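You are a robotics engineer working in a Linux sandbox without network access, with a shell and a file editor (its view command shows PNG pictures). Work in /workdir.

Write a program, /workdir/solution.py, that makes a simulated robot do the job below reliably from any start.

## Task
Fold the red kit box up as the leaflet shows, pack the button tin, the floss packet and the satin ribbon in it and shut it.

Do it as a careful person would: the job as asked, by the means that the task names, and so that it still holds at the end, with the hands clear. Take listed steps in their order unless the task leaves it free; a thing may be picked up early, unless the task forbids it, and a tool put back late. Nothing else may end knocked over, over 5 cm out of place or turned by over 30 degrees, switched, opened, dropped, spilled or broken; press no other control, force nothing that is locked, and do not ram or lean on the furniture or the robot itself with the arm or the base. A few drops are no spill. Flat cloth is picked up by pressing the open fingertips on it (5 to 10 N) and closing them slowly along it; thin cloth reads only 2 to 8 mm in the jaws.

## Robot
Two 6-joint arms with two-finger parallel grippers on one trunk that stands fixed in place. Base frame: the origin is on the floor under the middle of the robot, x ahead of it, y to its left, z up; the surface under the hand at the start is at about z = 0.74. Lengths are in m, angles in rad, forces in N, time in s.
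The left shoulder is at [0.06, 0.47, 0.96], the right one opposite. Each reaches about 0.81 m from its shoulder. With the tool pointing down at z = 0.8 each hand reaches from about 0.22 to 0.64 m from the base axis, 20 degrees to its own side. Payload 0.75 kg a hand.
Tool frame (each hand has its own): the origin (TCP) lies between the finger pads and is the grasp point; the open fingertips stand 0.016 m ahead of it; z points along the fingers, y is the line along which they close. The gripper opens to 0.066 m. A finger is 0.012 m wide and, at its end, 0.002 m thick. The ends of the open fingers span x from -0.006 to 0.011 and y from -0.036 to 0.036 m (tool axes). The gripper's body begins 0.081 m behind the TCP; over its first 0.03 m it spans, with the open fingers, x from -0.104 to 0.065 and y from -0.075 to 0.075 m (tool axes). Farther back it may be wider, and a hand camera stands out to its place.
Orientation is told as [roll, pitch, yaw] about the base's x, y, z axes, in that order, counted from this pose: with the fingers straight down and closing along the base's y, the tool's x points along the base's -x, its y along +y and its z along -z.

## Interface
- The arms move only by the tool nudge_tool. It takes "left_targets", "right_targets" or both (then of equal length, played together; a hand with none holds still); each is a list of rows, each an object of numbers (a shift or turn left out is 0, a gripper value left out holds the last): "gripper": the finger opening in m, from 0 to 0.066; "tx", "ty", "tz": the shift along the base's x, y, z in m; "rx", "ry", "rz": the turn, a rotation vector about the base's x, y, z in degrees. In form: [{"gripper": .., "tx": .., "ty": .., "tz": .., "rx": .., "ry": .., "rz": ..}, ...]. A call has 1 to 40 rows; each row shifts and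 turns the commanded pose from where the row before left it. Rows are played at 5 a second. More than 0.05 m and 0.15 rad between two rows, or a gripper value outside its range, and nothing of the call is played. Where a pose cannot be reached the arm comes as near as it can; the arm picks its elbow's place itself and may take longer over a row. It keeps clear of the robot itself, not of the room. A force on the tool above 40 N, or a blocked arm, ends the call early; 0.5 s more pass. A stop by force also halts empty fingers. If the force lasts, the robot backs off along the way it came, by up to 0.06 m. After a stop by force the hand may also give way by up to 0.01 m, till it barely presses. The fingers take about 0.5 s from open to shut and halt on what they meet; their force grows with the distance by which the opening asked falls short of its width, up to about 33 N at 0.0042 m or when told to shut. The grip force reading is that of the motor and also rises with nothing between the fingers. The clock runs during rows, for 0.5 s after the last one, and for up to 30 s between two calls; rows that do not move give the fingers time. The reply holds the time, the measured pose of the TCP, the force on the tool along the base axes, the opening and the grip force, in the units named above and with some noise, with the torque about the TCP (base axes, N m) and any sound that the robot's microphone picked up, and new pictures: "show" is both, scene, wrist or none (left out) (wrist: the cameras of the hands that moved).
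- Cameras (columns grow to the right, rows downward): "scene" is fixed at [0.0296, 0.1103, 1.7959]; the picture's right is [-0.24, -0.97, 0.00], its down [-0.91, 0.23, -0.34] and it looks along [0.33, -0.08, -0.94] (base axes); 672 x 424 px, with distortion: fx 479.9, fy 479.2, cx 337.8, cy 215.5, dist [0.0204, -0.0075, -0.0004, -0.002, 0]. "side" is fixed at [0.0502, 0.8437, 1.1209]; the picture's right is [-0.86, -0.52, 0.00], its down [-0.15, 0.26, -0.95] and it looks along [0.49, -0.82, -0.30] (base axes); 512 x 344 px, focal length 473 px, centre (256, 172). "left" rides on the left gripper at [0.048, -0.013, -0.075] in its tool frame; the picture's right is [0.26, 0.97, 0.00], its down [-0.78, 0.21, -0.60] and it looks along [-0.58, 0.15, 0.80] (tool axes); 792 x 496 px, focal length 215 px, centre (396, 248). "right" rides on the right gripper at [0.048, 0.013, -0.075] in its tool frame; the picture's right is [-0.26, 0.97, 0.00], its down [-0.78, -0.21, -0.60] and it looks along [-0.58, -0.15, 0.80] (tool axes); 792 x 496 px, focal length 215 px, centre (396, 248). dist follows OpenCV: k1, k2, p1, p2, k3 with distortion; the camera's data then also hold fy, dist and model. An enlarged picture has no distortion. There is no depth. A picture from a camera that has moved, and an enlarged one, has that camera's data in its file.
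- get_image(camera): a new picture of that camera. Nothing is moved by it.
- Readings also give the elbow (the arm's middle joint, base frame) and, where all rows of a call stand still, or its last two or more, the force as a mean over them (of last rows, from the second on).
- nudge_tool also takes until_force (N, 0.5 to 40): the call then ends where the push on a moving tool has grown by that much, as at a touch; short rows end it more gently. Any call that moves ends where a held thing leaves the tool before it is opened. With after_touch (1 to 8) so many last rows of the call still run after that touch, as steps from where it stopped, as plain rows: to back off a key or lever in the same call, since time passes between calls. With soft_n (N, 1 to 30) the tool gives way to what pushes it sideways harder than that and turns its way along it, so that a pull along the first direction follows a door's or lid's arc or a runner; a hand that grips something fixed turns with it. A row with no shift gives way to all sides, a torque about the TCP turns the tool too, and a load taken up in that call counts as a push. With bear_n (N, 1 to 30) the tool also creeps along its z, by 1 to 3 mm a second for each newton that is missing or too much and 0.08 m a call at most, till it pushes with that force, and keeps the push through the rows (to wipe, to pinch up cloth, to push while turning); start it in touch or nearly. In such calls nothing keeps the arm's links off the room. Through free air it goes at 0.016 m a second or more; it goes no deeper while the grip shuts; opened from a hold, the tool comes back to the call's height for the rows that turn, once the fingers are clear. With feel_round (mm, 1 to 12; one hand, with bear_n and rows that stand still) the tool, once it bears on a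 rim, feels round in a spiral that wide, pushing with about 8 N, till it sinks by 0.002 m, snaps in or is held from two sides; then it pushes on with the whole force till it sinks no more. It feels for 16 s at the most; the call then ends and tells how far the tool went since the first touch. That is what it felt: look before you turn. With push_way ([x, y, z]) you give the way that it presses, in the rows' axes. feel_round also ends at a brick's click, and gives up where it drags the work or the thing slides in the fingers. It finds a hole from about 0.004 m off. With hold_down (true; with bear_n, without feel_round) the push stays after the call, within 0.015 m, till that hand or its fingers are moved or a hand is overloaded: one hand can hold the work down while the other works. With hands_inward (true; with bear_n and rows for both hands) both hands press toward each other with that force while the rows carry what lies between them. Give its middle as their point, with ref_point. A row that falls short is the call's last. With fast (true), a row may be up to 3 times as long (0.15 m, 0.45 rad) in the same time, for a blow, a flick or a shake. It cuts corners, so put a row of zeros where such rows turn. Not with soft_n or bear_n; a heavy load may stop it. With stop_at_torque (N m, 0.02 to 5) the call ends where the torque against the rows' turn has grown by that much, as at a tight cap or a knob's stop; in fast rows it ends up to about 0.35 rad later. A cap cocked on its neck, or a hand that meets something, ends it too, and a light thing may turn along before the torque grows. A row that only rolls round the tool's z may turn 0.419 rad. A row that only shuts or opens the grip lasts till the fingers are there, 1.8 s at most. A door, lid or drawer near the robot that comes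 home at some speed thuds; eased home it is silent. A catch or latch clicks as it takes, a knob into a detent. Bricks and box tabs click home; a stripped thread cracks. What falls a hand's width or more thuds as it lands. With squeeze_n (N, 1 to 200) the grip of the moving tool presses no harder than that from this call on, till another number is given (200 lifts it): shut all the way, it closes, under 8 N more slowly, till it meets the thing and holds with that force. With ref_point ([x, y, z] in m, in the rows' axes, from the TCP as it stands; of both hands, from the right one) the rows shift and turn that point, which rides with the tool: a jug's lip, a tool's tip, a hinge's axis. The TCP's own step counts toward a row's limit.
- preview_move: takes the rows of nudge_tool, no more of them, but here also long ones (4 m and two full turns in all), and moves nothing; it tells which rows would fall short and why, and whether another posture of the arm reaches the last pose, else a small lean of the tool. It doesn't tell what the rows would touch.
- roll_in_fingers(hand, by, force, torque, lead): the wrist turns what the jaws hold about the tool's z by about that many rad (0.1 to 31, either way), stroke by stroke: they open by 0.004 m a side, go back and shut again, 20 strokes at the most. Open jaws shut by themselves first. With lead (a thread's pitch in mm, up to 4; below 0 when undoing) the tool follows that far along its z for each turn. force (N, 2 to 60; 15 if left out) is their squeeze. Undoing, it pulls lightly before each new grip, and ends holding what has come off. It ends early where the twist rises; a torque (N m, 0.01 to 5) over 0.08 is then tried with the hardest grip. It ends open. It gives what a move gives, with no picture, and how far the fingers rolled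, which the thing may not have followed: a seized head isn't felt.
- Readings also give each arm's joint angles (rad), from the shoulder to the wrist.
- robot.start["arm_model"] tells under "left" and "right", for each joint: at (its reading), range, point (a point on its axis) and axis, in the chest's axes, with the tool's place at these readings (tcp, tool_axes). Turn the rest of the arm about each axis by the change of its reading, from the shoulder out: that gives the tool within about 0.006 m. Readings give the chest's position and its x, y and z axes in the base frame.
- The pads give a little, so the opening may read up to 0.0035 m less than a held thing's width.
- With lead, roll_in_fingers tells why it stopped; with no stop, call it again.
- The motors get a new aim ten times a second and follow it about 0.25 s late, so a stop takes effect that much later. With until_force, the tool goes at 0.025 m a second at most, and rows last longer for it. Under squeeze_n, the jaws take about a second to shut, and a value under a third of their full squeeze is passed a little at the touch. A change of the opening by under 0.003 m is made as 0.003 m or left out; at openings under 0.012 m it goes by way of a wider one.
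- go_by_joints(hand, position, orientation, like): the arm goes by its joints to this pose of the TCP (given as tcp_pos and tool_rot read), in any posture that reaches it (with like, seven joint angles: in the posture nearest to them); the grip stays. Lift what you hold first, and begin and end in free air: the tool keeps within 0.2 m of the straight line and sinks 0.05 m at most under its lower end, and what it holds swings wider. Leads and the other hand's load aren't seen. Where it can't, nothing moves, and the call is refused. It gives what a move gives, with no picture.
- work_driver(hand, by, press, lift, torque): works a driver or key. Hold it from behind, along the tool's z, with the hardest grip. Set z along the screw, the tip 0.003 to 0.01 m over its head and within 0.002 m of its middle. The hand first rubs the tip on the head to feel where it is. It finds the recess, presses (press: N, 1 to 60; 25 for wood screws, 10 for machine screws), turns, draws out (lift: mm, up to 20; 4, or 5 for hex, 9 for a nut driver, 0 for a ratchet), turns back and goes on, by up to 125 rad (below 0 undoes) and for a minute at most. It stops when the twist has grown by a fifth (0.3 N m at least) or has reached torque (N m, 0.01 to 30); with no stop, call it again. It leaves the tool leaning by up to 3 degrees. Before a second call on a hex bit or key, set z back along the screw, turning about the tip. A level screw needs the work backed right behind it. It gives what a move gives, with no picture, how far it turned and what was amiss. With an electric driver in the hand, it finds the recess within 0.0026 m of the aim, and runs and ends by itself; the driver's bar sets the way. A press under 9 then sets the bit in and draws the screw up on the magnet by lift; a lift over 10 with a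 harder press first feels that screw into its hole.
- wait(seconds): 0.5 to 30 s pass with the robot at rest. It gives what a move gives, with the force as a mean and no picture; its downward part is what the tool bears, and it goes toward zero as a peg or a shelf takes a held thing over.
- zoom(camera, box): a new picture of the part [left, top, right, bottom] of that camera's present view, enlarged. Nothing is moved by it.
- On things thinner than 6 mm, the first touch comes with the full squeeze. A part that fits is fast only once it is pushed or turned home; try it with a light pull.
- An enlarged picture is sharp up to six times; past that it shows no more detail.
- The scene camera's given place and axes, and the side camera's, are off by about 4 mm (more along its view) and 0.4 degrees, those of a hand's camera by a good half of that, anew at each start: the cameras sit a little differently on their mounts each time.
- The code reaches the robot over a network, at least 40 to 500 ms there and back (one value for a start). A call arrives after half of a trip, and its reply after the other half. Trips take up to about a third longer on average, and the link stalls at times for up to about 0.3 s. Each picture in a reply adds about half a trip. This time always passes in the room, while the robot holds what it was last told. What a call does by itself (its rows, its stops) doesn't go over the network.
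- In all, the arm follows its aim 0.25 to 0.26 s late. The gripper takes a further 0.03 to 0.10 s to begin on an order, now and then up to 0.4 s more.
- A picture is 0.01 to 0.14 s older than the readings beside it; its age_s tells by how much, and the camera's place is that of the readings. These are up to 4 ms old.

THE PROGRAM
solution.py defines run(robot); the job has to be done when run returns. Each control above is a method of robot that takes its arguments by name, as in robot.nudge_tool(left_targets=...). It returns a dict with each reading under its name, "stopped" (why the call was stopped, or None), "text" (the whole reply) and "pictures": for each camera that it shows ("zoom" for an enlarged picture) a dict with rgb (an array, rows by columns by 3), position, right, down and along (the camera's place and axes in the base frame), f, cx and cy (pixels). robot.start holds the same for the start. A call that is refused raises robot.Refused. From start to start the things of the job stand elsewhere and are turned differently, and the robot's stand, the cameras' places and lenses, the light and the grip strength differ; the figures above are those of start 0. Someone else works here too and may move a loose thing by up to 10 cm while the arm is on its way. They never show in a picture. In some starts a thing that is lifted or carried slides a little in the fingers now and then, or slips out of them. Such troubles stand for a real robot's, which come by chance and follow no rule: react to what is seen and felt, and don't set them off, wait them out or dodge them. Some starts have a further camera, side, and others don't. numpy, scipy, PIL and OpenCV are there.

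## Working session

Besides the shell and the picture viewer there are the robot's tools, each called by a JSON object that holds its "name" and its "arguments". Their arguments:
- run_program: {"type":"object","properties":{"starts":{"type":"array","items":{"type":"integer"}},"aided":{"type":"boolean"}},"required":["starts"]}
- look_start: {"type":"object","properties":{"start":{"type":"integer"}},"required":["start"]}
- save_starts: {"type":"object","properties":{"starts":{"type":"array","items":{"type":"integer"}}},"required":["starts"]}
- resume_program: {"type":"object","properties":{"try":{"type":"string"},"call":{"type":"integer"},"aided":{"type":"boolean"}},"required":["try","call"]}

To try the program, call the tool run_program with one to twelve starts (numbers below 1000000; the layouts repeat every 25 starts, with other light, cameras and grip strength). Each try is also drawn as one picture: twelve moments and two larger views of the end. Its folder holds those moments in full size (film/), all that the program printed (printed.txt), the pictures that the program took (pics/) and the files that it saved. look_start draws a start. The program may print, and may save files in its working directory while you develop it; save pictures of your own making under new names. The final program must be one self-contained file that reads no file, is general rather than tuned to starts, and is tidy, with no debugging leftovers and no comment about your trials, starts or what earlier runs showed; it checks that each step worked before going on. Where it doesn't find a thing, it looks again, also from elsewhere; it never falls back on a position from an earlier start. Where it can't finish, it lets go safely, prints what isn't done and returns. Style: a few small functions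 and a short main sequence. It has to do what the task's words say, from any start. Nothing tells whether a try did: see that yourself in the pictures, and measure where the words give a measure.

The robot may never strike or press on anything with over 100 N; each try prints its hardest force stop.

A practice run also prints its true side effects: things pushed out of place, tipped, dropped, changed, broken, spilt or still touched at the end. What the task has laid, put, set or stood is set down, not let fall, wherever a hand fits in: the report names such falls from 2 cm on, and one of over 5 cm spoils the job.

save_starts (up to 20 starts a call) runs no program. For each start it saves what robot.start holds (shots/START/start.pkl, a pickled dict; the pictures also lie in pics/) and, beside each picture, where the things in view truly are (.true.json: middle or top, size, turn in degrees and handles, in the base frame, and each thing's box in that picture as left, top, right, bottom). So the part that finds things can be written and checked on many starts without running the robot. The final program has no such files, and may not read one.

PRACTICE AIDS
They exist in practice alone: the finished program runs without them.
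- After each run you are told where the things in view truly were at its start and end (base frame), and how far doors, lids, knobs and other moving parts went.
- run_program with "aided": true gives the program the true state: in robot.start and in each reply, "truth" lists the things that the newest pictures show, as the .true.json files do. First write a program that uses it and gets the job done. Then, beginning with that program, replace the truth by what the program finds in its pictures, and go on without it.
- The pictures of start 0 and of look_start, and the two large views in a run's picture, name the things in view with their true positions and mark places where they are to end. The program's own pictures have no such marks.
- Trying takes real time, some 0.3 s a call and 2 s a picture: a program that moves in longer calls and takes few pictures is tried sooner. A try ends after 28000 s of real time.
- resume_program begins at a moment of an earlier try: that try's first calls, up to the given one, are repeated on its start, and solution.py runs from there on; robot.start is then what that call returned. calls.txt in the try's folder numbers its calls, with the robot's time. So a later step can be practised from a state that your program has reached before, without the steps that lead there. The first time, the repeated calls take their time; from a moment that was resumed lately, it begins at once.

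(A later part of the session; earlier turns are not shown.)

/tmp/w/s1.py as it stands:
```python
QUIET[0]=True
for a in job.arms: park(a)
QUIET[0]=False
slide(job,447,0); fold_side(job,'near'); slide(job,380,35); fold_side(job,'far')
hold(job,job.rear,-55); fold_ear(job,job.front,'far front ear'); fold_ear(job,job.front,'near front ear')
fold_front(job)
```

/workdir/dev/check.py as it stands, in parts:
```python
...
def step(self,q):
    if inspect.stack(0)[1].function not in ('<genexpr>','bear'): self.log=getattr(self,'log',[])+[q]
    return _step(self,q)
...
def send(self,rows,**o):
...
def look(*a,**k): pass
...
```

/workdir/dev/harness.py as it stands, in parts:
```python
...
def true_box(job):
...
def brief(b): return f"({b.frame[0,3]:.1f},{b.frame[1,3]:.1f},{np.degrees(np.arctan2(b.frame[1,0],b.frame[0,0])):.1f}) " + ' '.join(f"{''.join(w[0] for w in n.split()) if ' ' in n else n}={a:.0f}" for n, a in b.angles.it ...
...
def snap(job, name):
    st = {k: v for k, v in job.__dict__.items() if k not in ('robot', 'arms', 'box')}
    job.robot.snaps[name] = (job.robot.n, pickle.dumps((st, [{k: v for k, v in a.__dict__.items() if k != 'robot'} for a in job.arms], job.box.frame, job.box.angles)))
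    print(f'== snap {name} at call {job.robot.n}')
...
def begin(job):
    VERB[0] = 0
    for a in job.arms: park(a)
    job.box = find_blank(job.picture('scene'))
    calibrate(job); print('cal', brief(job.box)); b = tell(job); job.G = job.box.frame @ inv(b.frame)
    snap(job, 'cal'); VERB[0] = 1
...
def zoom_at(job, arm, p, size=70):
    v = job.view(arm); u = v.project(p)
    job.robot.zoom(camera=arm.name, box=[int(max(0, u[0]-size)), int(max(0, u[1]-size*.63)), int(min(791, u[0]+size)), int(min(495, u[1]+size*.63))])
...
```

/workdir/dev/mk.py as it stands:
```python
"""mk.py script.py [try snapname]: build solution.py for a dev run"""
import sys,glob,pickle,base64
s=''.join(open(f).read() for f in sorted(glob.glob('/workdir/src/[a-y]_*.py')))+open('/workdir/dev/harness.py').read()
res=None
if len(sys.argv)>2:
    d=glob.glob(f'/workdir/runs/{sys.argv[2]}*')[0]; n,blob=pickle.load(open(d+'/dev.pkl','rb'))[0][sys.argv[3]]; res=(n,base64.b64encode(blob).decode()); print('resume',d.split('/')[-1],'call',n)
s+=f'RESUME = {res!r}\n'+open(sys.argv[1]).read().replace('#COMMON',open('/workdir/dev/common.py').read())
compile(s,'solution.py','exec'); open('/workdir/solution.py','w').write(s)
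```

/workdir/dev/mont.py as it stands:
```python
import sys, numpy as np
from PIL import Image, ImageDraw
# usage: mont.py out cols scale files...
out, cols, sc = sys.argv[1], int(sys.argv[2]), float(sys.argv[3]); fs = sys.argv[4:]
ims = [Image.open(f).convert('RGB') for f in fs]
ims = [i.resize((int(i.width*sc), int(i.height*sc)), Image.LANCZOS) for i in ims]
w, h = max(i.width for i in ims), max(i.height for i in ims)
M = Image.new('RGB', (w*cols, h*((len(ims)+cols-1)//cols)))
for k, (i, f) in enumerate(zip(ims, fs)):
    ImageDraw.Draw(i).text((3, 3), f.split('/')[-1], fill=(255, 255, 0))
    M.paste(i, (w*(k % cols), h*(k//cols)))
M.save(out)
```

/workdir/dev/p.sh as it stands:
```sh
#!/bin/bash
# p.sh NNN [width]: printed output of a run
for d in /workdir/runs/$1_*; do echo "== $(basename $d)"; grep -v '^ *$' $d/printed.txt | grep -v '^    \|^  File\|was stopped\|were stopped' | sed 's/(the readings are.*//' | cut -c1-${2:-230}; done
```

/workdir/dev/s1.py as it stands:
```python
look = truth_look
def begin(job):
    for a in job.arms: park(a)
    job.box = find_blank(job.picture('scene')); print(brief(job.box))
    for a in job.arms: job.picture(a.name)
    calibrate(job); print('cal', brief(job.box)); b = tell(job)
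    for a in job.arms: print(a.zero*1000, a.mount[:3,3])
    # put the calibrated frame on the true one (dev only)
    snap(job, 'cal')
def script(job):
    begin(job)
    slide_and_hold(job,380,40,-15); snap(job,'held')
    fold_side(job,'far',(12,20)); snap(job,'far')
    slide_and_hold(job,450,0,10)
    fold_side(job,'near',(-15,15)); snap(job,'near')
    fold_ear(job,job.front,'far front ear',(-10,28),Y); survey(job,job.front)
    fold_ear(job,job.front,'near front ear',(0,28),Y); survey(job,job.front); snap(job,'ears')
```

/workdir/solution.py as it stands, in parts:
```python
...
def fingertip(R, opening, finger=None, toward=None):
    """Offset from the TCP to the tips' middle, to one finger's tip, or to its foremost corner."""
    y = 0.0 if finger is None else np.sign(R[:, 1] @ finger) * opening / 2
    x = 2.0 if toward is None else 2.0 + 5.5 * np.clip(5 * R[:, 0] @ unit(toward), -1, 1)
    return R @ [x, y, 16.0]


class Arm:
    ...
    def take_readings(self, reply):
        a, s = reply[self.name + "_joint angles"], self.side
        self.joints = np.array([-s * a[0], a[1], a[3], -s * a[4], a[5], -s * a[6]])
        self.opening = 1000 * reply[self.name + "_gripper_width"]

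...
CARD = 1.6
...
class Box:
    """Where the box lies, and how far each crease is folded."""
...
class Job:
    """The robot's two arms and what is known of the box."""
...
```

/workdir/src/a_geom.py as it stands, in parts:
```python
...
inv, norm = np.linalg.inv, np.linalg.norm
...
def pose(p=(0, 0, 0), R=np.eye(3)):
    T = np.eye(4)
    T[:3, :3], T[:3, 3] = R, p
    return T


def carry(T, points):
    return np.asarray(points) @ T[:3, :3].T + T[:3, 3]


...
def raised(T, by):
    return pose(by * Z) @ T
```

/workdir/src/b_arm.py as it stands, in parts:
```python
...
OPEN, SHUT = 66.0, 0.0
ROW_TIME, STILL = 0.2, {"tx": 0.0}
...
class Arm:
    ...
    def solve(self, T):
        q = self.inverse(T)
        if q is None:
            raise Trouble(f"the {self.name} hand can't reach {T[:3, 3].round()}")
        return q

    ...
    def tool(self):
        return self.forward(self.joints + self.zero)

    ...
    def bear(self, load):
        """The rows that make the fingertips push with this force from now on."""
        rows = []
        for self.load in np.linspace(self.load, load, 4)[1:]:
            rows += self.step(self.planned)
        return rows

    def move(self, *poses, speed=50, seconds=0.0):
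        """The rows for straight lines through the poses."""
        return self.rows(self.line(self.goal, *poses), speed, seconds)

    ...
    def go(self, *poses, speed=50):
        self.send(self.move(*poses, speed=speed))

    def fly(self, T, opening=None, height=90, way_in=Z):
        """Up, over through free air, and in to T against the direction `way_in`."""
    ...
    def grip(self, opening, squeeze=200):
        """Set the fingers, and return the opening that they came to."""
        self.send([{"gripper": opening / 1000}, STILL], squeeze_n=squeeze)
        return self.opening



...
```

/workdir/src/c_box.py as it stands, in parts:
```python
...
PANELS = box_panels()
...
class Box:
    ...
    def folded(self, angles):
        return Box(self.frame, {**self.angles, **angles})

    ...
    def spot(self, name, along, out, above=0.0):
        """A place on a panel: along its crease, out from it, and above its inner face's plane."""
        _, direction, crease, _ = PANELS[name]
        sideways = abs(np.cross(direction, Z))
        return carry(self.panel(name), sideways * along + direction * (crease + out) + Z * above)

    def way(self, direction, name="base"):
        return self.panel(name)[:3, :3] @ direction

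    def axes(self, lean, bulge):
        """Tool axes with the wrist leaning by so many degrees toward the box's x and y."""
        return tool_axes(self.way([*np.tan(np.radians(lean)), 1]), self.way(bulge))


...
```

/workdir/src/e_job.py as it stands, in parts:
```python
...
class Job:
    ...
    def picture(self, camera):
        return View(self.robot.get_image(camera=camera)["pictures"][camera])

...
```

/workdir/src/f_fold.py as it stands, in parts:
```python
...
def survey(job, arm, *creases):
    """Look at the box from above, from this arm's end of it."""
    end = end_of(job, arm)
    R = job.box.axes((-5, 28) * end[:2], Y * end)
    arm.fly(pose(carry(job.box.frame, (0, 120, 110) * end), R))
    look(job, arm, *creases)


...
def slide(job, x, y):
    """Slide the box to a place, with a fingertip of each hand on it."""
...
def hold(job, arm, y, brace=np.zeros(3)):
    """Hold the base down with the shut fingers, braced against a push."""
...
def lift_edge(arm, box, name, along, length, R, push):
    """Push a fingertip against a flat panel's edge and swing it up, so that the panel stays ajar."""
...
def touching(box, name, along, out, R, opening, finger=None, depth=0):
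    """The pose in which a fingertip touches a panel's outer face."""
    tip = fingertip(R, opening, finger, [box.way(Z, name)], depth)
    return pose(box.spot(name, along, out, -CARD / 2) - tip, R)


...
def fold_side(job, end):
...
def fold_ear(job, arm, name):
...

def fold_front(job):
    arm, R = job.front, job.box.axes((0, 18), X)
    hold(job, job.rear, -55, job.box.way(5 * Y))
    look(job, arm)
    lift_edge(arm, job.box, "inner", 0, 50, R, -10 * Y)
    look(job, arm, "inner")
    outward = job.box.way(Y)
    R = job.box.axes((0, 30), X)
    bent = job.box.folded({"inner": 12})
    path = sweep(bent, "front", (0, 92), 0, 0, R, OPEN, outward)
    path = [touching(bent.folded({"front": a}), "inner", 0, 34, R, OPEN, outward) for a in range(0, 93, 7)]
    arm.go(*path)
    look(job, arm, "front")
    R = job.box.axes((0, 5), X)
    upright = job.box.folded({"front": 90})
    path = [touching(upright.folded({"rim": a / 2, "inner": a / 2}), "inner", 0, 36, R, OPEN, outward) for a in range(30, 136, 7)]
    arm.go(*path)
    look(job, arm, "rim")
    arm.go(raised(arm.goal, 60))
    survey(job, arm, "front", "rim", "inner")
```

View /workdir/start0/pics/000_scene.png

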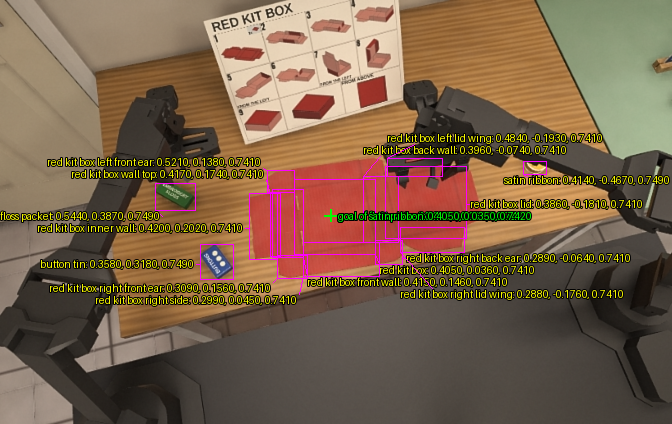

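```bash
cd /workdir; python3 - <<'E'
s=open('src/f_fold.py').read()
i=s.index('def fold_front(job):')
s=s[:i]+'''def raise_front(job):
    arm = job.front
    hold(job, job.rear, -55, job.box.way(5 * Y))
    look(job, arm)
    lift_edge(arm, job.box, "inner", 0, 50, job.box.axes((0, 18), X), -10 * Y)
    look(job, arm, "inner")
    bent, R = job.box.folded({"inner": 12}), job.box.axes((0, 25), X)
    path = [touching(bent.folded({"front": a}), "inner", 0, 34, R, OPEN, bent.way(Y)) for a in range(0, 93, 7)]
    arm.go(*path)
    look(job, arm, "front")
    arm.go(*path[:-4:-1], raised(path[-3], 50))
    look(job, arm, "front")


def roll_front(job):
    arm, box, R = job.front, job.box, job.box.axes((0, 0), X)
    inward = box.way(-Y)
    stages = [box.folded({"front": a}) for a in np.linspace(box.angles["front"] - 25, 90, 5)]
    stages += [box.folded({"front": 90, "rim": a / 2, "inner": a / 2}) for a in range(box.angles["inner"].__int__() + 20, 91, 10)]
    path = [touching(stage, "inner", 0, 38, R, 58, inward) for stage in stages]
    arm.fly(path[0], 58)
    arm.go(*path)
    look(job, arm, "rim")
    rows = []
    for a in range(95, 181, 5):
        stage = box.folded({"front": 90, "rim": a / 2, "inner": a / 2})
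        inner = carry(inv(box.frame), stage.spot("inner", 0, 38))[1]
        opening = np.interp(a, [100, 120, 180], [100, 88, 86]) - inner
        rows += [dict(row, gripper=opening / 1000) for row in
                 arm.step(arm.solve(touching(stage, "inner", 0, 38, R, opening, inward)))]
    arm.send(rows + 2 * [STILL], squeeze_n=15)
    look(job, arm, "rim")
    arm.grip(SHUT, 15)
    look(job, arm, "rim")
    arm.grip(30)
    survey(job, arm, "front", "rim", "inner")
'''
open('src/f_fold.py','w').write(s)
E
sed -i 's/^fold_front(job)/raise_front(job); job.box.angles.update(front=68,inner=25); roll_front(job)/' /tmp/w/s1.py
python3 dev/check.py 1 /tmp/w/s1.py | tail -22;  python3 dev/check.py -1 /tmp/w/s1.py | tail -16
```

```text
let_up<hold                            L n 8 q2<0.78 q4 0.6 q5 0.58..0.60 q6 2.0 | table 43 |
fly<hold                               L n 9 q2<0.73 q4 0.6 q5 0.58..0.74 q6 2.1 | table 53 |
hold                                   L n 7 q2<0.76 q4 0.6 q5 0.56..0.57 q6 1.9 | table 38 |
fly<fold_ear                           F n 9 q2<0.72 q4 0.7 q5 0.58..0.93 q6 1.8 |  | fing far front ear 20
go<fold_ear                            F n17 q2<0.72 q4 0.5 q5 0.69..0.84 q6 1.9 |  | fing far front ear 0
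fly<survey<fold_ear                    F n 7 q2<0.57 q4 0.7 q5 0.58..0.80 q6 1.9 |  | fing far front ear 20
fly<fold_ear                           F n 7 q2<0.32 q4 0.7 q5 0.39..0.58 q6 2.0 | slab 29 | fing near front ear 20
go<fold_ear                            F n17 q2<0.47 q4 0.7 q5 0.39..0.53 q6 1.9 | slab 29 | fing near front ear 0
fly<survey<fold_ear                    F n 7 q2<0.40 q4 0.7 q5 0.52..0.63 q6 1.9 |  | fing near front ear 20
let_up<hold<raise_front                L n 8 q2<0.75 q4 0.6 q5 0.56..0.59 q6 1.9 | table 43 |
fly<hold<raise_front                   L n 8 q2<0.73 q4 0.6 q5 0.58..0.72 q6 2.1 | table 53 |
hold<raise_front                       L n 7 q2<0.76 q4 0.6 q5 0.56..0.57 q6 1.9 | table 38 |
fly<lift_edge<raise_front              F n20 q2<0.47 q4 0.7 q5 0.57..0.74 q6 1.7 |  |
lift_edge<raise_front                  F n22 q2<0.51 q4 0.5 q5 0.55..0.57 q6 0.1 |  |
lift_edge<raise_front                  F n22 q2<0.51 q4 0.5 q5 0.56..0.65 q6 0.3 |  |
go<raise_front                         F n20 q2<0.49 q4 0.7 q5 0.55..0.75 q6 0.4 | hand 58 | fing inner 1
go<raise_front                         F n10 q2<0.45 q4 0.5 q5 0.74..0.86 q6 0.5 | hand 58 |
fly<roll_front                         F n 7 q2<0.42 q4 0.4 q5 0.86..0.96 q6 0.7 |  | fing inner 11
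go<roll_front                          F n14 q2<0.63 q4 0.0 q5 0.93..1.08 q6 0.8 | hand 56 | fing inner 1
roll_front                             F n20 q2<0.70 q4 0.0 q5 0.92..1.03 q6 0.9 | hand 38 | body inner 6 fing inner 0
fly<survey<roll_front                  F n21 q2<0.69 q4 0.7 q5 0.58..1.10 q6 1.7 | hand 47 | body inner 11 fing inner 0
clock 189
fly<fold_ear                           F n 7 q2<0.32 q4 0.7 q5 0.39..0.58 q6 2.0 | slab 29 | fing near front ear 20
go<fold_ear                            F n17 q2<0.47 q4 0.7 q5 0.39..0.53 q6 1.9 | slab 29 | fing near front ear 0
fly<survey<fold_ear                    F n 7 q2<0.40 q4 0.7 q5 0.52..0.63 q6 1.9 |  | fing near front ear 20
let_up<hold<raise_front                L n 8 q2<0.75 q4 0.6 q5 0.56..0.59 q6 1.9 | table 43 |
fly<hold<raise_front                   L n 8 q2<0.73 q4 0.6 q5 0.58..0.72 q6 2.1 | table 53 |
hold<raise_front                       L n 7 q2<0.76 q4 0.6 q5 0.56..0.57 q6 1.9 | table 38 |
fly<lift_edge<raise_front              F n20 q2<0.47 q4 0.7 q5 0.57..0.74 q6 1.7 |  |
lift_edge<raise_front                  F n22 q2<0.51 q4 0.5 q5 0.55..0.57 q6 0.1 |  |
lift_edge<raise_front                  F n22 q2<0.51 q4 0.5 q5 0.56..0.65 q6 0.3 |  |
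go<raise_front                         F n20 q2<0.49 q4 0.7 q5 0.55..0.75 q6 0.4 | hand 58 | fing inner 1
go<raise_front                         F n10 q2<0.45 q4 0.5 q5 0.74..0.86 q6 0.5 | hand 58 |
fly<roll_front                         F n 7 q2<0.42 q4 0.4 q5 0.86..0.96 q6 0.7 |  | fing inner 11
go<roll_front                          F n14 q2<0.63 q4 0.0 q5 0.93..1.08 q6 0.8 | hand 56 | fing inner 1
roll_front                             F n20 q2<0.70 q4 0.0 q5 0.92..1.03 q6 0.9 | hand 38 | body inner 6 fing inner 0
fly<survey<roll_front                  F n21 q2<0.69 q4 0.7 q5 0.58..1.10 q6 1.7 | hand 47 | body inner 11 fing inner 0
clock 189
```

```bash
cd /workdir; cat > dev/s9.py <<'E'
look = truth_look
def steps(job, todo):
    for name, f in todo:
        if name in DONE: continue
        print('--', name); f(); snap(job, name)
DONE = []
def script(job):
    begin(job); VERB[0] = 0
    steps(job, [('slide1', lambda: slide(job, 447, 0)), ('near', lambda: fold_side(job, 'near')), ('slide2', lambda: slide(job, 380, 35)),
        ('far', lambda: fold_side(job, 'far')),
        ('ears', lambda: (hold(job, job.rear, -55), fold_ear(job, job.front, 'far front ear'), fold_ear(job, job.front, 'near front ear'))),
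        ('raise', lambda: raise_front(job)), ('roll', lambda: roll_front(job))])
E
python3 dev/mk.py dev/s9.py
```

```text
(no output)
```

{"name": "run_program", "arguments": {"starts": [0,6], "aided": true}}

```text
start 0: the program ran to its end; ended at 136 s after 59 calls; force stops 0; side effects: kit box is still touched; picture: runs/020_start0/film.png
truly, at the start (base frame, m): red kit box middle [0.405, 0.036, 0.741], turned 175.0 degrees; button tin middle [0.358, 0.318, 0.749], turned 24.0 degrees; red kit box inside top [0.405, 0.035, 0.742], turned 175.0 degrees; floss packet middle [0.544, 0.387, 0.749], turned -134.0 degrees; satin ribbon middle [0.414, -0.467, 0.749], turned -1.0 degrees; red kit box inner wall middle [0.42, 0.202, 0.741], turned to -0.0 degrees (shut 90.0, open 0.0); red kit box wall top middle [0.417, 0.174, 0.741], turned to -0.0 degrees (shut 90.0, open 0.0); red kit box front wall middle [0.415, 0.146, 0.741], turned to -0.0 degrees (shut 90.0, open 0.0); red kit box left front ear middle [0.521, 0.138, 0.741], turned to -0.0 degrees (shut 90.0, open 0.0); red kit box right back ear middle [0.289, -0.064, 0.741], turned to 0.0 degrees (shut 90.0, open 0.0); red kit box back wall middle [0.396, -0.074, 0.741], turned to -0.0 degrees (shut 90.0, open 0.0); red kit box right lid wing middle [0.288, -0.176, 0.741], turned to 0.0 degrees (shut 90.0, open 0.0); red kit box lid middle [0.386, -0.181, 0.741], turned to 0.0 degrees (shut 90.0, open 0.0); red kit box right front ear middle [0.309, 0.156, 0.741], turned to -0.0 degrees (shut 90.0, open 0.0); red kit box right side middle [0.299, 0.045, 0.741], turned to -0.0 degrees (shut 90.0, open 0.0); red kit box left lid wing middle [0.484, -0.193, 0.741], turned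 to 0.0 degrees (shut 90.0, open 0.0)
truly, at the end (base frame, m): red kit box middle [0.396, 0.035, 0.741], turned 179.0 degrees; button tin middle [0.358, 0.318, 0.749], turned 24.0 degrees; red kit box inside top [0.396, 0.034, 0.742], turned 179.0 degrees; floss packet middle [0.544, 0.387, 0.749], turned -134.0 degrees; satin ribbon middle [0.414, -0.467, 0.749], turned -1.0 degrees; red kit box left side middle [0.503, 0.032, 0.741], turned to 0.1 degrees (shut 90.0, open 0.0); red kit box back wall middle [0.393, -0.076, 0.741], turned to 0.0 degrees (shut 90.0, open 0.0); red kit box left front ear middle [0.505, 0.144, 0.741], turned to 0.0 degrees (shut 90.0, open 0.0); red kit box right side middle [0.289, 0.037, 0.742], turned to 2.7 degrees (shut 90.0, open 0.0); red kit box right back ear middle [0.286, -0.073, 0.742], turned to 0.1 degrees (shut 90.0, open 0.0); red kit box left back ear middle [0.5, -0.078, 0.741], turned to 0.0 degrees (shut 90.0, open 0.0); red kit box front wall middle [0.398, 0.146, 0.741], turned to 0.0 degrees (shut 90.0, open 0.0); red kit box wall top middle [0.399, 0.174, 0.741], turned to 0.0 degrees (shut 90.0, open 0.0); red kit box lid middle [0.39, -0.183, 0.741], turned to -0.0 degrees (shut 90.0, open 0.0); red kit box inner wall middle [0.4, 0.202, 0.741], turned to 0.0 degrees (shut 90.0, open 0.0); red kit box right front ear middle [0.292, 0.149, 0.742], turned to 0.0 degrees (shut 90.0, open 0.0)
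truly, parts that move: red kit box inner wall turns from 90 (shut) to 0 (open) degrees: -0 at the start, -0 to -0 on the way, 0 at the end; red kit box wall top turns from 90 (shut) to 0 (open) degrees: -0 at the start, -0 to -0 on the way, 0 at the end; red kit box front wall turns from 90 (shut) to 0 (open) degrees: -0 at the start, -0 to -0 on the way, 0 at the end; red kit box left front ear turns from 90 (shut) to 0 (open) degrees: -0 at the start, -0 to -0 on the way, 0 at the end; red kit box right back ear turns from 90 (shut) to 0 (open) degrees: 0 at the start, 0 to 0.1 on the way, 0.1 at the end; red kit box back wall turns from 90 (shut) to 0 (open) degrees: -0 at the start, -0 to -0 on the way, 0 at the end; red kit box right lid wing turns from 90 (shut) to 0 (open) degrees: 0 at the start, 0 to 0.1 on the way, 0.1 at the end; red kit box lid turns from 90 (shut) to 0 (open) degrees: 0 at the start, 0 to 0 on the way, -0 at the end

start 6: the program ran to its end; ended at 140 s after 60 calls; force stops 0; side effects: kit box is still touched; kit box right side is still touched; picture: runs/020_start6/film.png
truly, at the start (base frame, m): red kit box middle [0.443, -0.066, 0.741], turned 5.0 degrees; button tin middle [0.654, 0.322, 0.749], turned 73.0 degrees; red kit box inside top [0.443, -0.065, 0.742], turned 5.0 degrees; floss packet middle [0.349, 0.343, 0.749], turned 29.0 degrees; satin ribbon middle [0.47, -0.402, 0.749], turned 156.0 degrees; red kit box lid middle [0.424, 0.151, 0.741], turned to 0.0 degrees (shut 90.0, open 0.0); red kit box left front ear middle [0.346, -0.186, 0.741], turned to -0.0 degrees (shut 90.0, open 0.0); red kit box left lid wing middle [0.326, 0.146, 0.741], turned to 0.0 degrees (shut 90.0, open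 0.0); red kit box front wall middle [0.452, -0.177, 0.741], turned to -0.0 degrees (shut 90.0, open 0.0); red kit box lid flap middle [0.415, 0.253, 0.741], turned to 0.0 degrees (shut 90.0, open 0.0); red kit box wall top middle [0.454, -0.205, 0.741], turned to -0.0 degrees (shut 90.0, open 0.0); red kit box inner wall middle [0.457, -0.233, 0.741], turned to -0.0 degrees (shut 90.0, open 0.0); red kit box left side middle [0.336, -0.075, 0.741], turned to -0.0 degrees (shut 90.0, open 0.0); red kit box back wall middle [0.433, 0.044, 0.741], turned to -0.0 degrees (shut 90.0, open 0.0); red kit box right lid wing middle [0.522, 0.163, 0.741], turned to 0.0 degrees (shut 90.0, open 0.0); red kit box left back ear middle [0.327, 0.034, 0.741], turned to 0.0 degrees (shut 90.0, open 0.0)
truly, at the end (base frame, m): red kit box middle [0.388, -0.032, 0.741], turned 1.0 degrees; button tin middle [0.654, 0.322, 0.749], turned 73.0 degrees; red kit box inside top [0.388, -0.031, 0.742], turned 1.0 degrees; floss packet middle [0.347, 0.345, 0.749], turned 27.0 degrees; satin ribbon middle [0.47, -0.402, 0.749], turned 156.0 degrees; red kit box right side middle [0.495, -0.031, 0.741], turned to 0.0 degrees (shut 90.0, open 0.0); red kit box back wall middle [0.386, 0.078, 0.741], turned to 0.0 degrees (shut 90.0, open 0.0); red kit box right front ear middle [0.496, -0.142, 0.741], turned to 0.0 degrees (shut 90.0, open 0.0); red kit box left side middle [0.281, -0.034, 0.742], turned to 1.9 degrees (shut 90.0, open 0.0); red kit box left back ear middle [0.279, 0.076, 0.742], turned to 0.1 degrees (shut 90.0, open 0.0); red kit box right back ear middle [0.493, 0.079, 0.741], turned to 0.1 degrees (shut 90.0, open 0.0); red kit box front wall middle [0.389, -0.143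, 0.741], turned to -0.0 degrees (shut 90.0, open 0.0); red kit box wall top middle [0.39, -0.171, 0.741], turned to 0.0 degrees (shut 90.0, open 0.0); red kit box lid middle [0.384, 0.185, 0.741], turned to -0.0 degrees (shut 90.0, open 0.0); red kit box inner wall middle [0.39, -0.199, 0.741], turned to 0.0 degrees (shut 90.0, open 0.0); red kit box left front ear middle [0.283, -0.146, 0.742], turned to -0.0 degrees (shut 90.0, open 0.0)
truly, parts that move: red kit box lid turns from 90 (shut) to 0 (open) degrees: 0 at the start, 0 to 0 on the way, -0 at the end; red kit box left front ear turns from 90 (shut) to 0 (open) degrees: -0 at the start, -0 to -0 on the way, -0 at the end; red kit box left lid wing turns from 90 (shut) to 0 (open) degrees: 0 at the start, 0 to 0.1 on the way, 0.1 at the end; red kit box front wall turns from 90 (shut) to 0 (open) degrees: -0 at the start, -0 to -0 on the way, -0 at the end; red kit box lid flap turns from 90 (shut) to 0 (open) degrees: 0 at the start, 0 to 0.1 on the way, 0.1 at the end; red kit box wall top turns from 90 (shut) to 0 (open) degrees: -0 at the start, -0 to -0 on the way, 0 at the end; red kit box inner wall turns from 90 (shut) to 0 (open) degrees: -0 at the start, -0 to -0 on the way, 0 at the end; red kit box left side turns from 90 (shut) to 0 (open) degrees: -0 at the start, -0 to 1.9 on the way, 1.9 at the end
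```

```bash
cd /workdir; dev/p.sh 020; ls runs/020_start0/pics | grep png | tail -14; tail -22 runs/020_start0/calls.txt | cut -c1-200
```

```text
== 020_start0
cal (401.2,38.3,-4.6) 
  #26 TRUE (405.0,35.9,-4.9)  
== snap cal at call 26
-- slide1
  #33 TRUE (447.2,4.8,-1.4)  
== snap slide1 at call 33
-- near
  #37 TRUE (447.3,4.9,-1.5)  
  #42 TRUE (447.3,5.2,-1.6) ns=2 
  #46 TRUE (447.0,5.2,-1.6) ns=2 
== snap near at call 46
-- slide2
  #54 TRUE (391.2,35.9,-1.2) ns=2 
== snap slide2 at call 54
-- far
  #58 TRUE (391.2,36.9,-1.1) ns=3 
Traceback (most recent call last):
<run_path>.Trouble: the left hand can't reach [502.  53. 763.]
== 020_start6
cal (445.0,-68.1,4.5) 
  #26 TRUE (442.9,-66.1,4.9)  
== snap cal at call 26
-- slide1
  #33 TRUE (450.6,-3.2,0.1)  
== snap slide1 at call 33
-- near
  #37 TRUE (450.5,-3.4,0.0)  
  #42 TRUE (450.5,-4.0,0.2) ns=2 
  #46 TRUE (450.5,-4.3,0.2) ns=2 
== snap near at call 46
-- slide2
  #54 TRUE (389.5,-33.9,0.6) ns=2 
== snap slide2 at call 54
-- far
  #58 TRUE (389.3,-34.0,0.6) ns=2 
Traceback (most recent call last):
<run_path>.Trouble: the right hand can't reach [507. -51. 774.]
032_right.png
034_scene.png
042_left.png
043_scene.png
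047_left.png
048_scene.png
054_left.png
055_scene.png
059_left.png
060_scene.png
069_left.png
070_scene.png
073_left.png
074_scene.png
38 88.8 s nudge_tool
39 93.8 s nudge_tool
40 98.9 s nudge_tool
41 99.0 s get_image
42 99.3 s get_image
43 103.3 s nudge_tool
44 105.7 s nudge_tool
45 105.9 s get_image
46 106.1 s get_image
47 109.5 s nudge_tool
48 111.6 s nudge_tool
49 115.7 s nudge_tool
50 120.1 s nudge_tool
51 122.6 s nudge_tool
52 125.5 s nudge_tool
53 125.6 s get_image
54 125.9 s get_image
55 129.7 s nudge_tool
56 131.7 s nudge_tool
57 131.8 s get_image
58 132.1 s get_image
59 136.1 s nudge_tool
```

```bash
cd /workdir; cat > dev/post.py <<'E'
"""post.py run from to: tip positions in the box frame for each call"""
import sys,glob,pickle
for f in sorted(glob.glob('/workdir/src/[a-y]_*.py')): exec(compile(open(f).read(),f,'exec'))
np.set_printoptions(precision=1, suppress=True, linewidth=200)
class R: start=pickle.load(open('/workdir/shots/0/start.pkl','rb'))
def load(run):
    d=glob.glob(f'/workdir/runs/{run}*')[0]; snaps,looks,calls=pickle.load(open(d+'/dev.pkl','rb'))
    job=Job(R)
    if snaps: blob=list(snaps.values())[0][1]
    else:
        import re,base64
        blob=base64.b64decode(re.search(r"RESUME = \(\d+, '(.*?)'\)",open(d+'/solution.py').read()).group(1))
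    st,arms,frame,angles=pickle.loads(blob); job.__dict__.update(st); job.box=Box(frame,angles)
    for a,s in zip(job.arms,arms): a.__dict__.update(s)
    return d,job,snaps,looks,calls
if __name__=='__main__':
  d,job,snaps,looks,calls=load(sys.argv[1])
  for n,name,kw,r in calls:
    for l in looks:
        if l['n']<=n: job.box=Box(*l['true'])
    if name!='nudge_tool' or not int(sys.argv[2])<=n<=int(sys.argv[3]): continue
    for a in job.arms:
        if a.name+'_targets' in kw:
            a.take_readings(r); T=a.tool; I=inv(job.box.frame)
            tips=[carry(I,T[:3,3]+fingertip(T[:3,:3],a.opening,s*T[:3,1],[-Z]))+[0,0,CARD/2] for s in (1,-1)]
            print(n,a.name[0],len(kw[a.name+'_targets']),'tips',*(tips if a.opening>3 else tips[:1]),'F',I[:3,:3]@r[a.name+'_wrist_force'],f'w={a.opening:.1f}',r['stopped'] or '')
E
python3 dev/post.py 020_start0 34 46;python3 dev/post.py 020_start6 34 46; dev/p.sh 019 | cut -c1-250
```

```text
34 r 15 tips [  1.9 -39.4  16.4] F [1.6 0.7 2.7] w=0.0 
35 r 7 tips [ -0.6 -39.9   1.1] F [-2.7 -9.5 28.8] w=0.0 
38 l 10 tips [-139.9    7.5   12.6] [-74.6   7.4  26.5] F [ 0.5 -0.9  3. ] w=66.0 
39 l 22 tips [-132.9   10.4   -1.1] [-67.5   9.9  12.4] F [-10.3   4.2   1.6] w=66.0 
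40 l 22 tips [-146.2    9.9   11.4] [-80.9   9.9  25.7] F [ 1.  -0.5  2.7] w=66.0 
43 l 16 tips [-99.1  10.4  34.4] [-33.7  10.5  48.1] F [ 6.4 -6.7 -4.4] w=66.0 
44 l 9 tips [-31.3 113.   91.9] [ 35.3 113.1  97.6] F [ 5.  -3.8 -3.2] w=66.0 
34 l 14 tips [ -4.6 -41.3  16.7] F [-3.3 -2.3  3. ] w=0.0 
35 l 7 tips [ -2.4 -41.3   1.2] F [ -4.8 -12.   31.4] w=0.0 
38 r 10 tips [-77.1   9.1  24.7] [-142.6    9.6   11.2] F [-2.2  0.6  2.8] w=66.0 
39 r 22 tips [-66.9   9.7  12.9] [-132.3    9.6   -0.6] F [-11.8   5.3   5.3] w=66.0 
40 r 22 tips [-82.1  11.   26.3] [-147.4   10.8   12.3] F [ 1.2 -0.6  2.2] w=66.0 
43 r 16 tips [-33.5   9.3  47.6] [-98.9   9.3  33.6] F [ 6.  -6.6 -3.2] w=66.0 
44 r 9 tips [ 34.5 110.   98.2] [-32.1 110.2  92.5] F [ 6.2 -4.9 -3.9] w=66.0 
== 019_start6
hold [-0.  -6.5 30.8] [ 0.8 -0.7  0.5]
n (10, 20) N 6 P 8 | r64.6 z-0.3 y1 F[20.3 21.3]| r54.3 z0.1 y-1 F[14.5 11.3]| r48.5 z0.1 y-0 F[10.8  3.1]| r49.1 z13.6 y-0 F[ 4.9 -6.7]| => 15 moved [1.  0.1] q [0.2 0.4]
n (10, 20) N 6 P 12 | r53.4 z-0.1 y1 F[13.6 14.2]| r49.9 z-0.1 y2 F[16.   9.1]| r49.6 z0.2 y2 F[17.   3.8]| r49.9 z12.8 y2 F[11.6 -5.1]| => 15 moved [-0.   0.1] q [0.2 0.5]
hold [-1.9 -8.6 33.9] [ 0.4 -0.7  0.9]
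near side (20, 0) unreachable
near side (20, 0) unreachable
hold [ -2.  -10.2  30.1] [ 1.7 -1.3  1. ]
n (10, 0) N 6 P 10 | r56.8 z-0.6 y-2 F[11.1  9.5]| r50.1 z-0.2 y0 F[15.9  7.9]| r50.0 z-0.7 y1 F[13.2  2.8]| r50.6 z11.8 y-0 F[ 8.8 -4.9]| => 15 moved [1.  1.6] q [-0.2  0.9]
rest 1.5
n (15, 10) N 10 P 10 | r58.7 z-0.1 y1 F[19.  19.2]| r57.9 z-0.1 y0 F[20.7 19.3]| r50.3 z-0.1 y2 F[15.6  5.9]| r51.2 z11.2 y1 F[ 9.9 -4.9]| => 14 moved [-0.  -0.1] q [-0.2  0.6]
rest 1.6
hold [ 2.2 -3.1 28.2] [ 0.2 -0.7  0.3]
n (15, -10) N 6 P 10 | r58.1 z0.2 y-2 F[11.8 10.1]| r53.9 z0.2 y-1 F[15.  11.3]| r52.7 z0.2 y-1 F[12.4  3.4]| r51.0 z4.8 y4 F[ 9.2 -7.7]| => 8 moved [-0.   1.1] q [-0.4  1.1]
rest 2.4
near side (25, -15) unreachable
```

```bash
cd /workdir; python3 dev/mont.py /tmp/a.png 2 0.9 runs/020_start0/pics/047_left.png runs/020_start0/pics/054_left.png; ls runs/020_start0/film
```

```text
00_0s.png
01_6s.png
02_29s.png
03_42s.png
04_56s.png
05_69s.png
06_86s.png
07_94s.png
08_99s.png
09_106s.png
10_126s.png
11_136s.png
```

View /tmp/a.png

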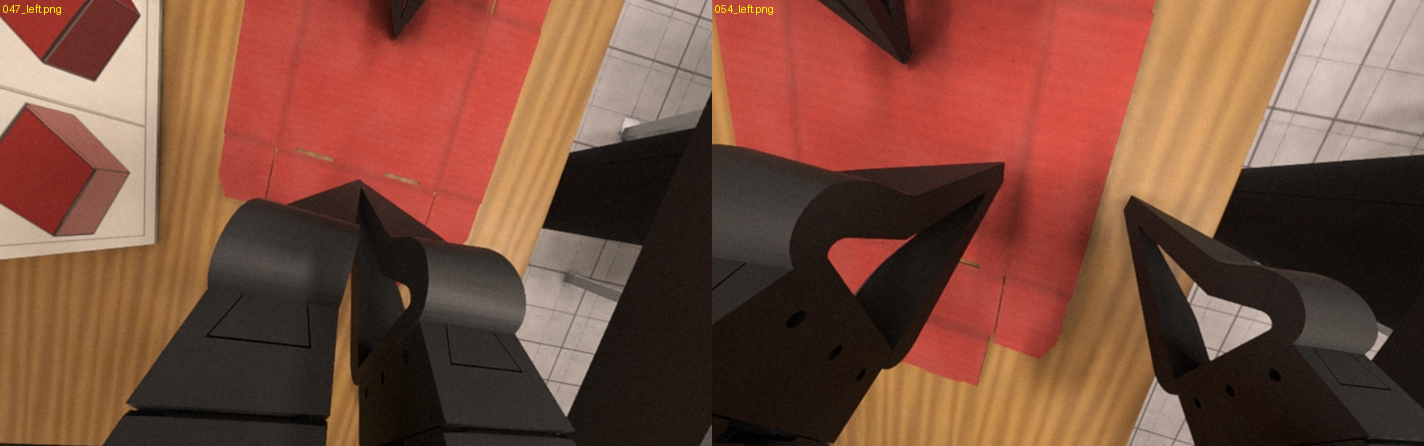

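```bash
cd /workdir; cat > dev/s10.py <<'E'
look = truth_look
def lift2(job, arm, name, along, length, R, push, angles, fade):
    box = job.box; flat = box.folded({name: 0})
    outward, force = flat.way(PANELS[name][1]), flat.way(push)
    tip = fingertip(R, OPEN, outward, [-Z, -outward])
    def at(out, angle=0, above=0):
        return pose(flat.folded({name: angle}).spot(name, along, out, above - CARD / 2) - tip, R)
    arm.fly(at(length + 6, above=12), OPEN)
    rows = arm.move(at(length + 6)) + arm.bear(-6 * (Z + outward)) + arm.move(at(length - 2), speed=15)
    arm.send(rows + arm.bear(force - 6 * Z - 2 * outward) + 2 * [STILL] + arm.bear(force) + 2 * [STILL])
    for angle in angles:
        arm.load = flat.folded({name: angle}).way(push, name) * fade(angle)
        arm.send(arm.move(at(length - 2, angle)))
        job.picture(arm.name); b = true_box(job)[0]; p = carry(inv(flat.frame), arm.tool[:3, 3] + tip) + [0, 0, CARD / 2]
        x = abs(p[0]) - 81
        print(angle, f'true {b.angles[name]:.1f} tip r {np.hypot(x, p[2]):.1f} a {np.degrees(np.arctan2(p[2], x)):.1f} y {p[1]:.1f}', force(job, arm) if 0 else inv(flat.frame)[:3, :3] @ job.robot.last[arm.name + '_wrist_force'], brief(b)[:22])
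        if angle in (12, 18): zoom_at(job, arm, arm.tool[:3, 3] + tip, 60)
def script(job):
    VERB[0] = 0
    arm, name, out = job.front, 'near side', -X
    R = job.box.axes((12 * out[0], 22), Y); push = -10 * out - 3.5 * Y
    hold(job, job.rear, -40, job.box.way(-0.5 * push)); look(job, arm)
    lift2(job, arm, name, 10, 52, R, push, [0, 6, 12, 18, 24, 30, 38, 46], lambda a: 1)
E
python3 dev/mk.py dev/s10.py 020_start0 slide1
```

```text
resume 020_start0 call 33
```

{"name": "resume_program", "arguments": {"try": "020_start0", "call": 33, "aided": true}}

```text
start 0: the program ran to its end; ended at 107 s after 26 calls; force stops 0; side effects: kit box is still touched; picture: runs/021_start0/film.png
truly, at the start (base frame, m): red kit box middle [0.405, 0.036, 0.741], turned 175.0 degrees; button tin middle [0.358, 0.318, 0.749], turned 24.0 degrees; red kit box inside top [0.405, 0.035, 0.742], turned 175.0 degrees; floss packet middle [0.544, 0.387, 0.749], turned -134.0 degrees; satin ribbon middle [0.414, -0.467, 0.749], turned -1.0 degrees; red kit box inner wall middle [0.42, 0.202, 0.741], turned to -0.0 degrees (shut 90.0, open 0.0); red kit box wall top middle [0.417, 0.174, 0.741], turned to -0.0 degrees (shut 90.0, open 0.0); red kit box front wall middle [0.415, 0.146, 0.741], turned to -0.0 degrees (shut 90.0, open 0.0); red kit box left front ear middle [0.521, 0.138, 0.741], turned to -0.0 degrees (shut 90.0, open 0.0); red kit box right back ear middle [0.289, -0.064, 0.741], turned to 0.0 degrees (shut 90.0, open 0.0); red kit box back wall middle [0.396, -0.074, 0.741], turned to -0.0 degrees (shut 90.0, open 0.0); red kit box right lid wing middle [0.288, -0.176, 0.741], turned to 0.0 degrees (shut 90.0, open 0.0); red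 kit box lid middle [0.386, -0.181, 0.741], turned to 0.0 degrees (shut 90.0, open 0.0); red kit box right front ear middle [0.309, 0.156, 0.741], turned to -0.0 degrees (shut 90.0, open 0.0); red kit box right side middle [0.299, 0.045, 0.741], turned to -0.0 degrees (shut 90.0, open 0.0); red kit box left lid wing middle [0.484, -0.193, 0.741], turned to 0.0 degrees (shut 90.0, open 0.0)
truly, at the end (base frame, m): red kit box middle [0.451, 0.003, 0.741], turned 178.0 degrees; button tin middle [0.358, 0.318, 0.749], turned 24.0 degrees; red kit box inside top [0.451, 0.002, 0.742], turned 178.0 degrees; floss packet middle [0.544, 0.387, 0.749], turned -134.0 degrees; satin ribbon middle [0.414, -0.467, 0.749], turned -1.0 degrees; red kit box back wall middle [0.447, -0.108, 0.741], turned to 0.0 degrees (shut 90.0, open 0.0); red kit box right side middle [0.344, 0.006, 0.741], turned to 0.2 degrees (shut 90.0, open 0.0); red kit box right front ear middle [0.348, 0.118, 0.741], turned to 0.0 degrees (shut 90.0, open 0.0); red kit box right back ear middle [0.341, -0.104, 0.741], turned to 0.1 degrees (shut 90.0, open 0.0); red kit box left side middle [0.558, 0.0, 0.741], turned to 0.1 degrees (shut 90.0, open 0.0); red kit box front wall middle [0.454, 0.114, 0.741], turned to -0.0 degrees (shut 90.0, open 0.0); red kit box left back ear middle [0.554, -0.11, 0.741], turned to 0.0 degrees (shut 90.0, open 0.0); red kit box wall top middle [0.455, 0.142, 0.741], turned to 0.0 degrees (shut 90.0, open 0.0); red kit box inner wall middle [0.456, 0.17, 0.741], turned to -0.0 degrees (shut 90.0, open 0.0); red kit box lid middle [0.444, -0.215, 0.741], turned to -0.0 degrees (shut 90.0, open 0.0); red kit box left front ear middle [0.561, 0.111, 0.741], turned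 to 0.0 degrees (shut 90.0, open 0.0)
truly, parts that move: red kit box inner wall turns from 90 (shut) to 0 (open) degrees: -0 at the start, -0 to -0 on the way, -0 at the end; red kit box wall top turns from 90 (shut) to 0 (open) degrees: -0 at the start, -0 to -0 on the way, 0 at the end; red kit box front wall turns from 90 (shut) to 0 (open) degrees: -0 at the start, -0 to -0 on the way, -0 at the end; red kit box left front ear turns from 90 (shut) to 0 (open) degrees: -0 at the start, -0 to -0 on the way, 0 at the end; red kit box right back ear turns from 90 (shut) to 0 (open) degrees: 0 at the start, 0 to 0.1 on the way, 0.1 at the end; red kit box back wall turns from 90 (shut) to 0 (open) degrees: -0 at the start, -0 to -0 on the way, 0 at the end; red kit box right lid wing turns from 90 (shut) to 0 (open) degrees: 0 at the start, 0 to 0.1 on the way, 0.1 at the end; red kit box lid turns from 90 (shut) to 0 (open) degrees: 0 at the start, 0 to 0 on the way, -0 at the end
```

```bash
cd /workdir; dev/p.sh 021; ls runs/021*/pics | grep zoom
```

```text
== 021_start0
  #37 TRUE (447.3,5.2,-1.5)  
0 true 0.2 tip r 50.5 a -1.6 y 11.2 [-11.9   5.2   2.9] (447.3,5.2,-1.5) 
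6 true 2.2 tip r 49.8 a 1.0 y 10.9 [-7.3  0.9 -6.4] (447.3,5.2,-1.4) ns=2
12 true 6.7 tip r 49.8 a 5.4 y 10.3 [-7.1 -1.5 -6.1] (447.3,5.2,-1.4) ns=7
18 true 0.2 tip r 28.9 a 38.4 y 20.1 [ 0.5  0.7 -4.8] (447.3,5.2,-1.5) 
24 true 0.2 tip r 30.9 a 44.5 y 20.4 [ 0.3 -0.1 -4.8] (447.3,5.2,-1.5) 
30 true 0.2 tip r 33.3 a 47.1 y 20.5 [ 0.4 -0.3 -5. ] (447.3,5.2,-1.5) 
38 true 0.2 tip r 35.3 a 49.8 y 19.8 [-0.5  0.3 -4.9] (447.3,5.2,-1.5) 
46 true 0.2 tip r 37.5 a 52.0 y 19.0 [ 0.8 -2.  -4.8] (447.3,5.2,-1.5) 
061_zoom.json
061_zoom.png
066_zoom.json
066_zoom.png
```

```bash
cd /workdir; python3 dev/mont.py /tmp/a.png 2 0.8 runs/021_start0/pics/061_zoom.png runs/021_start0/pics/066_zoom.png
```

```text
(no output)
```

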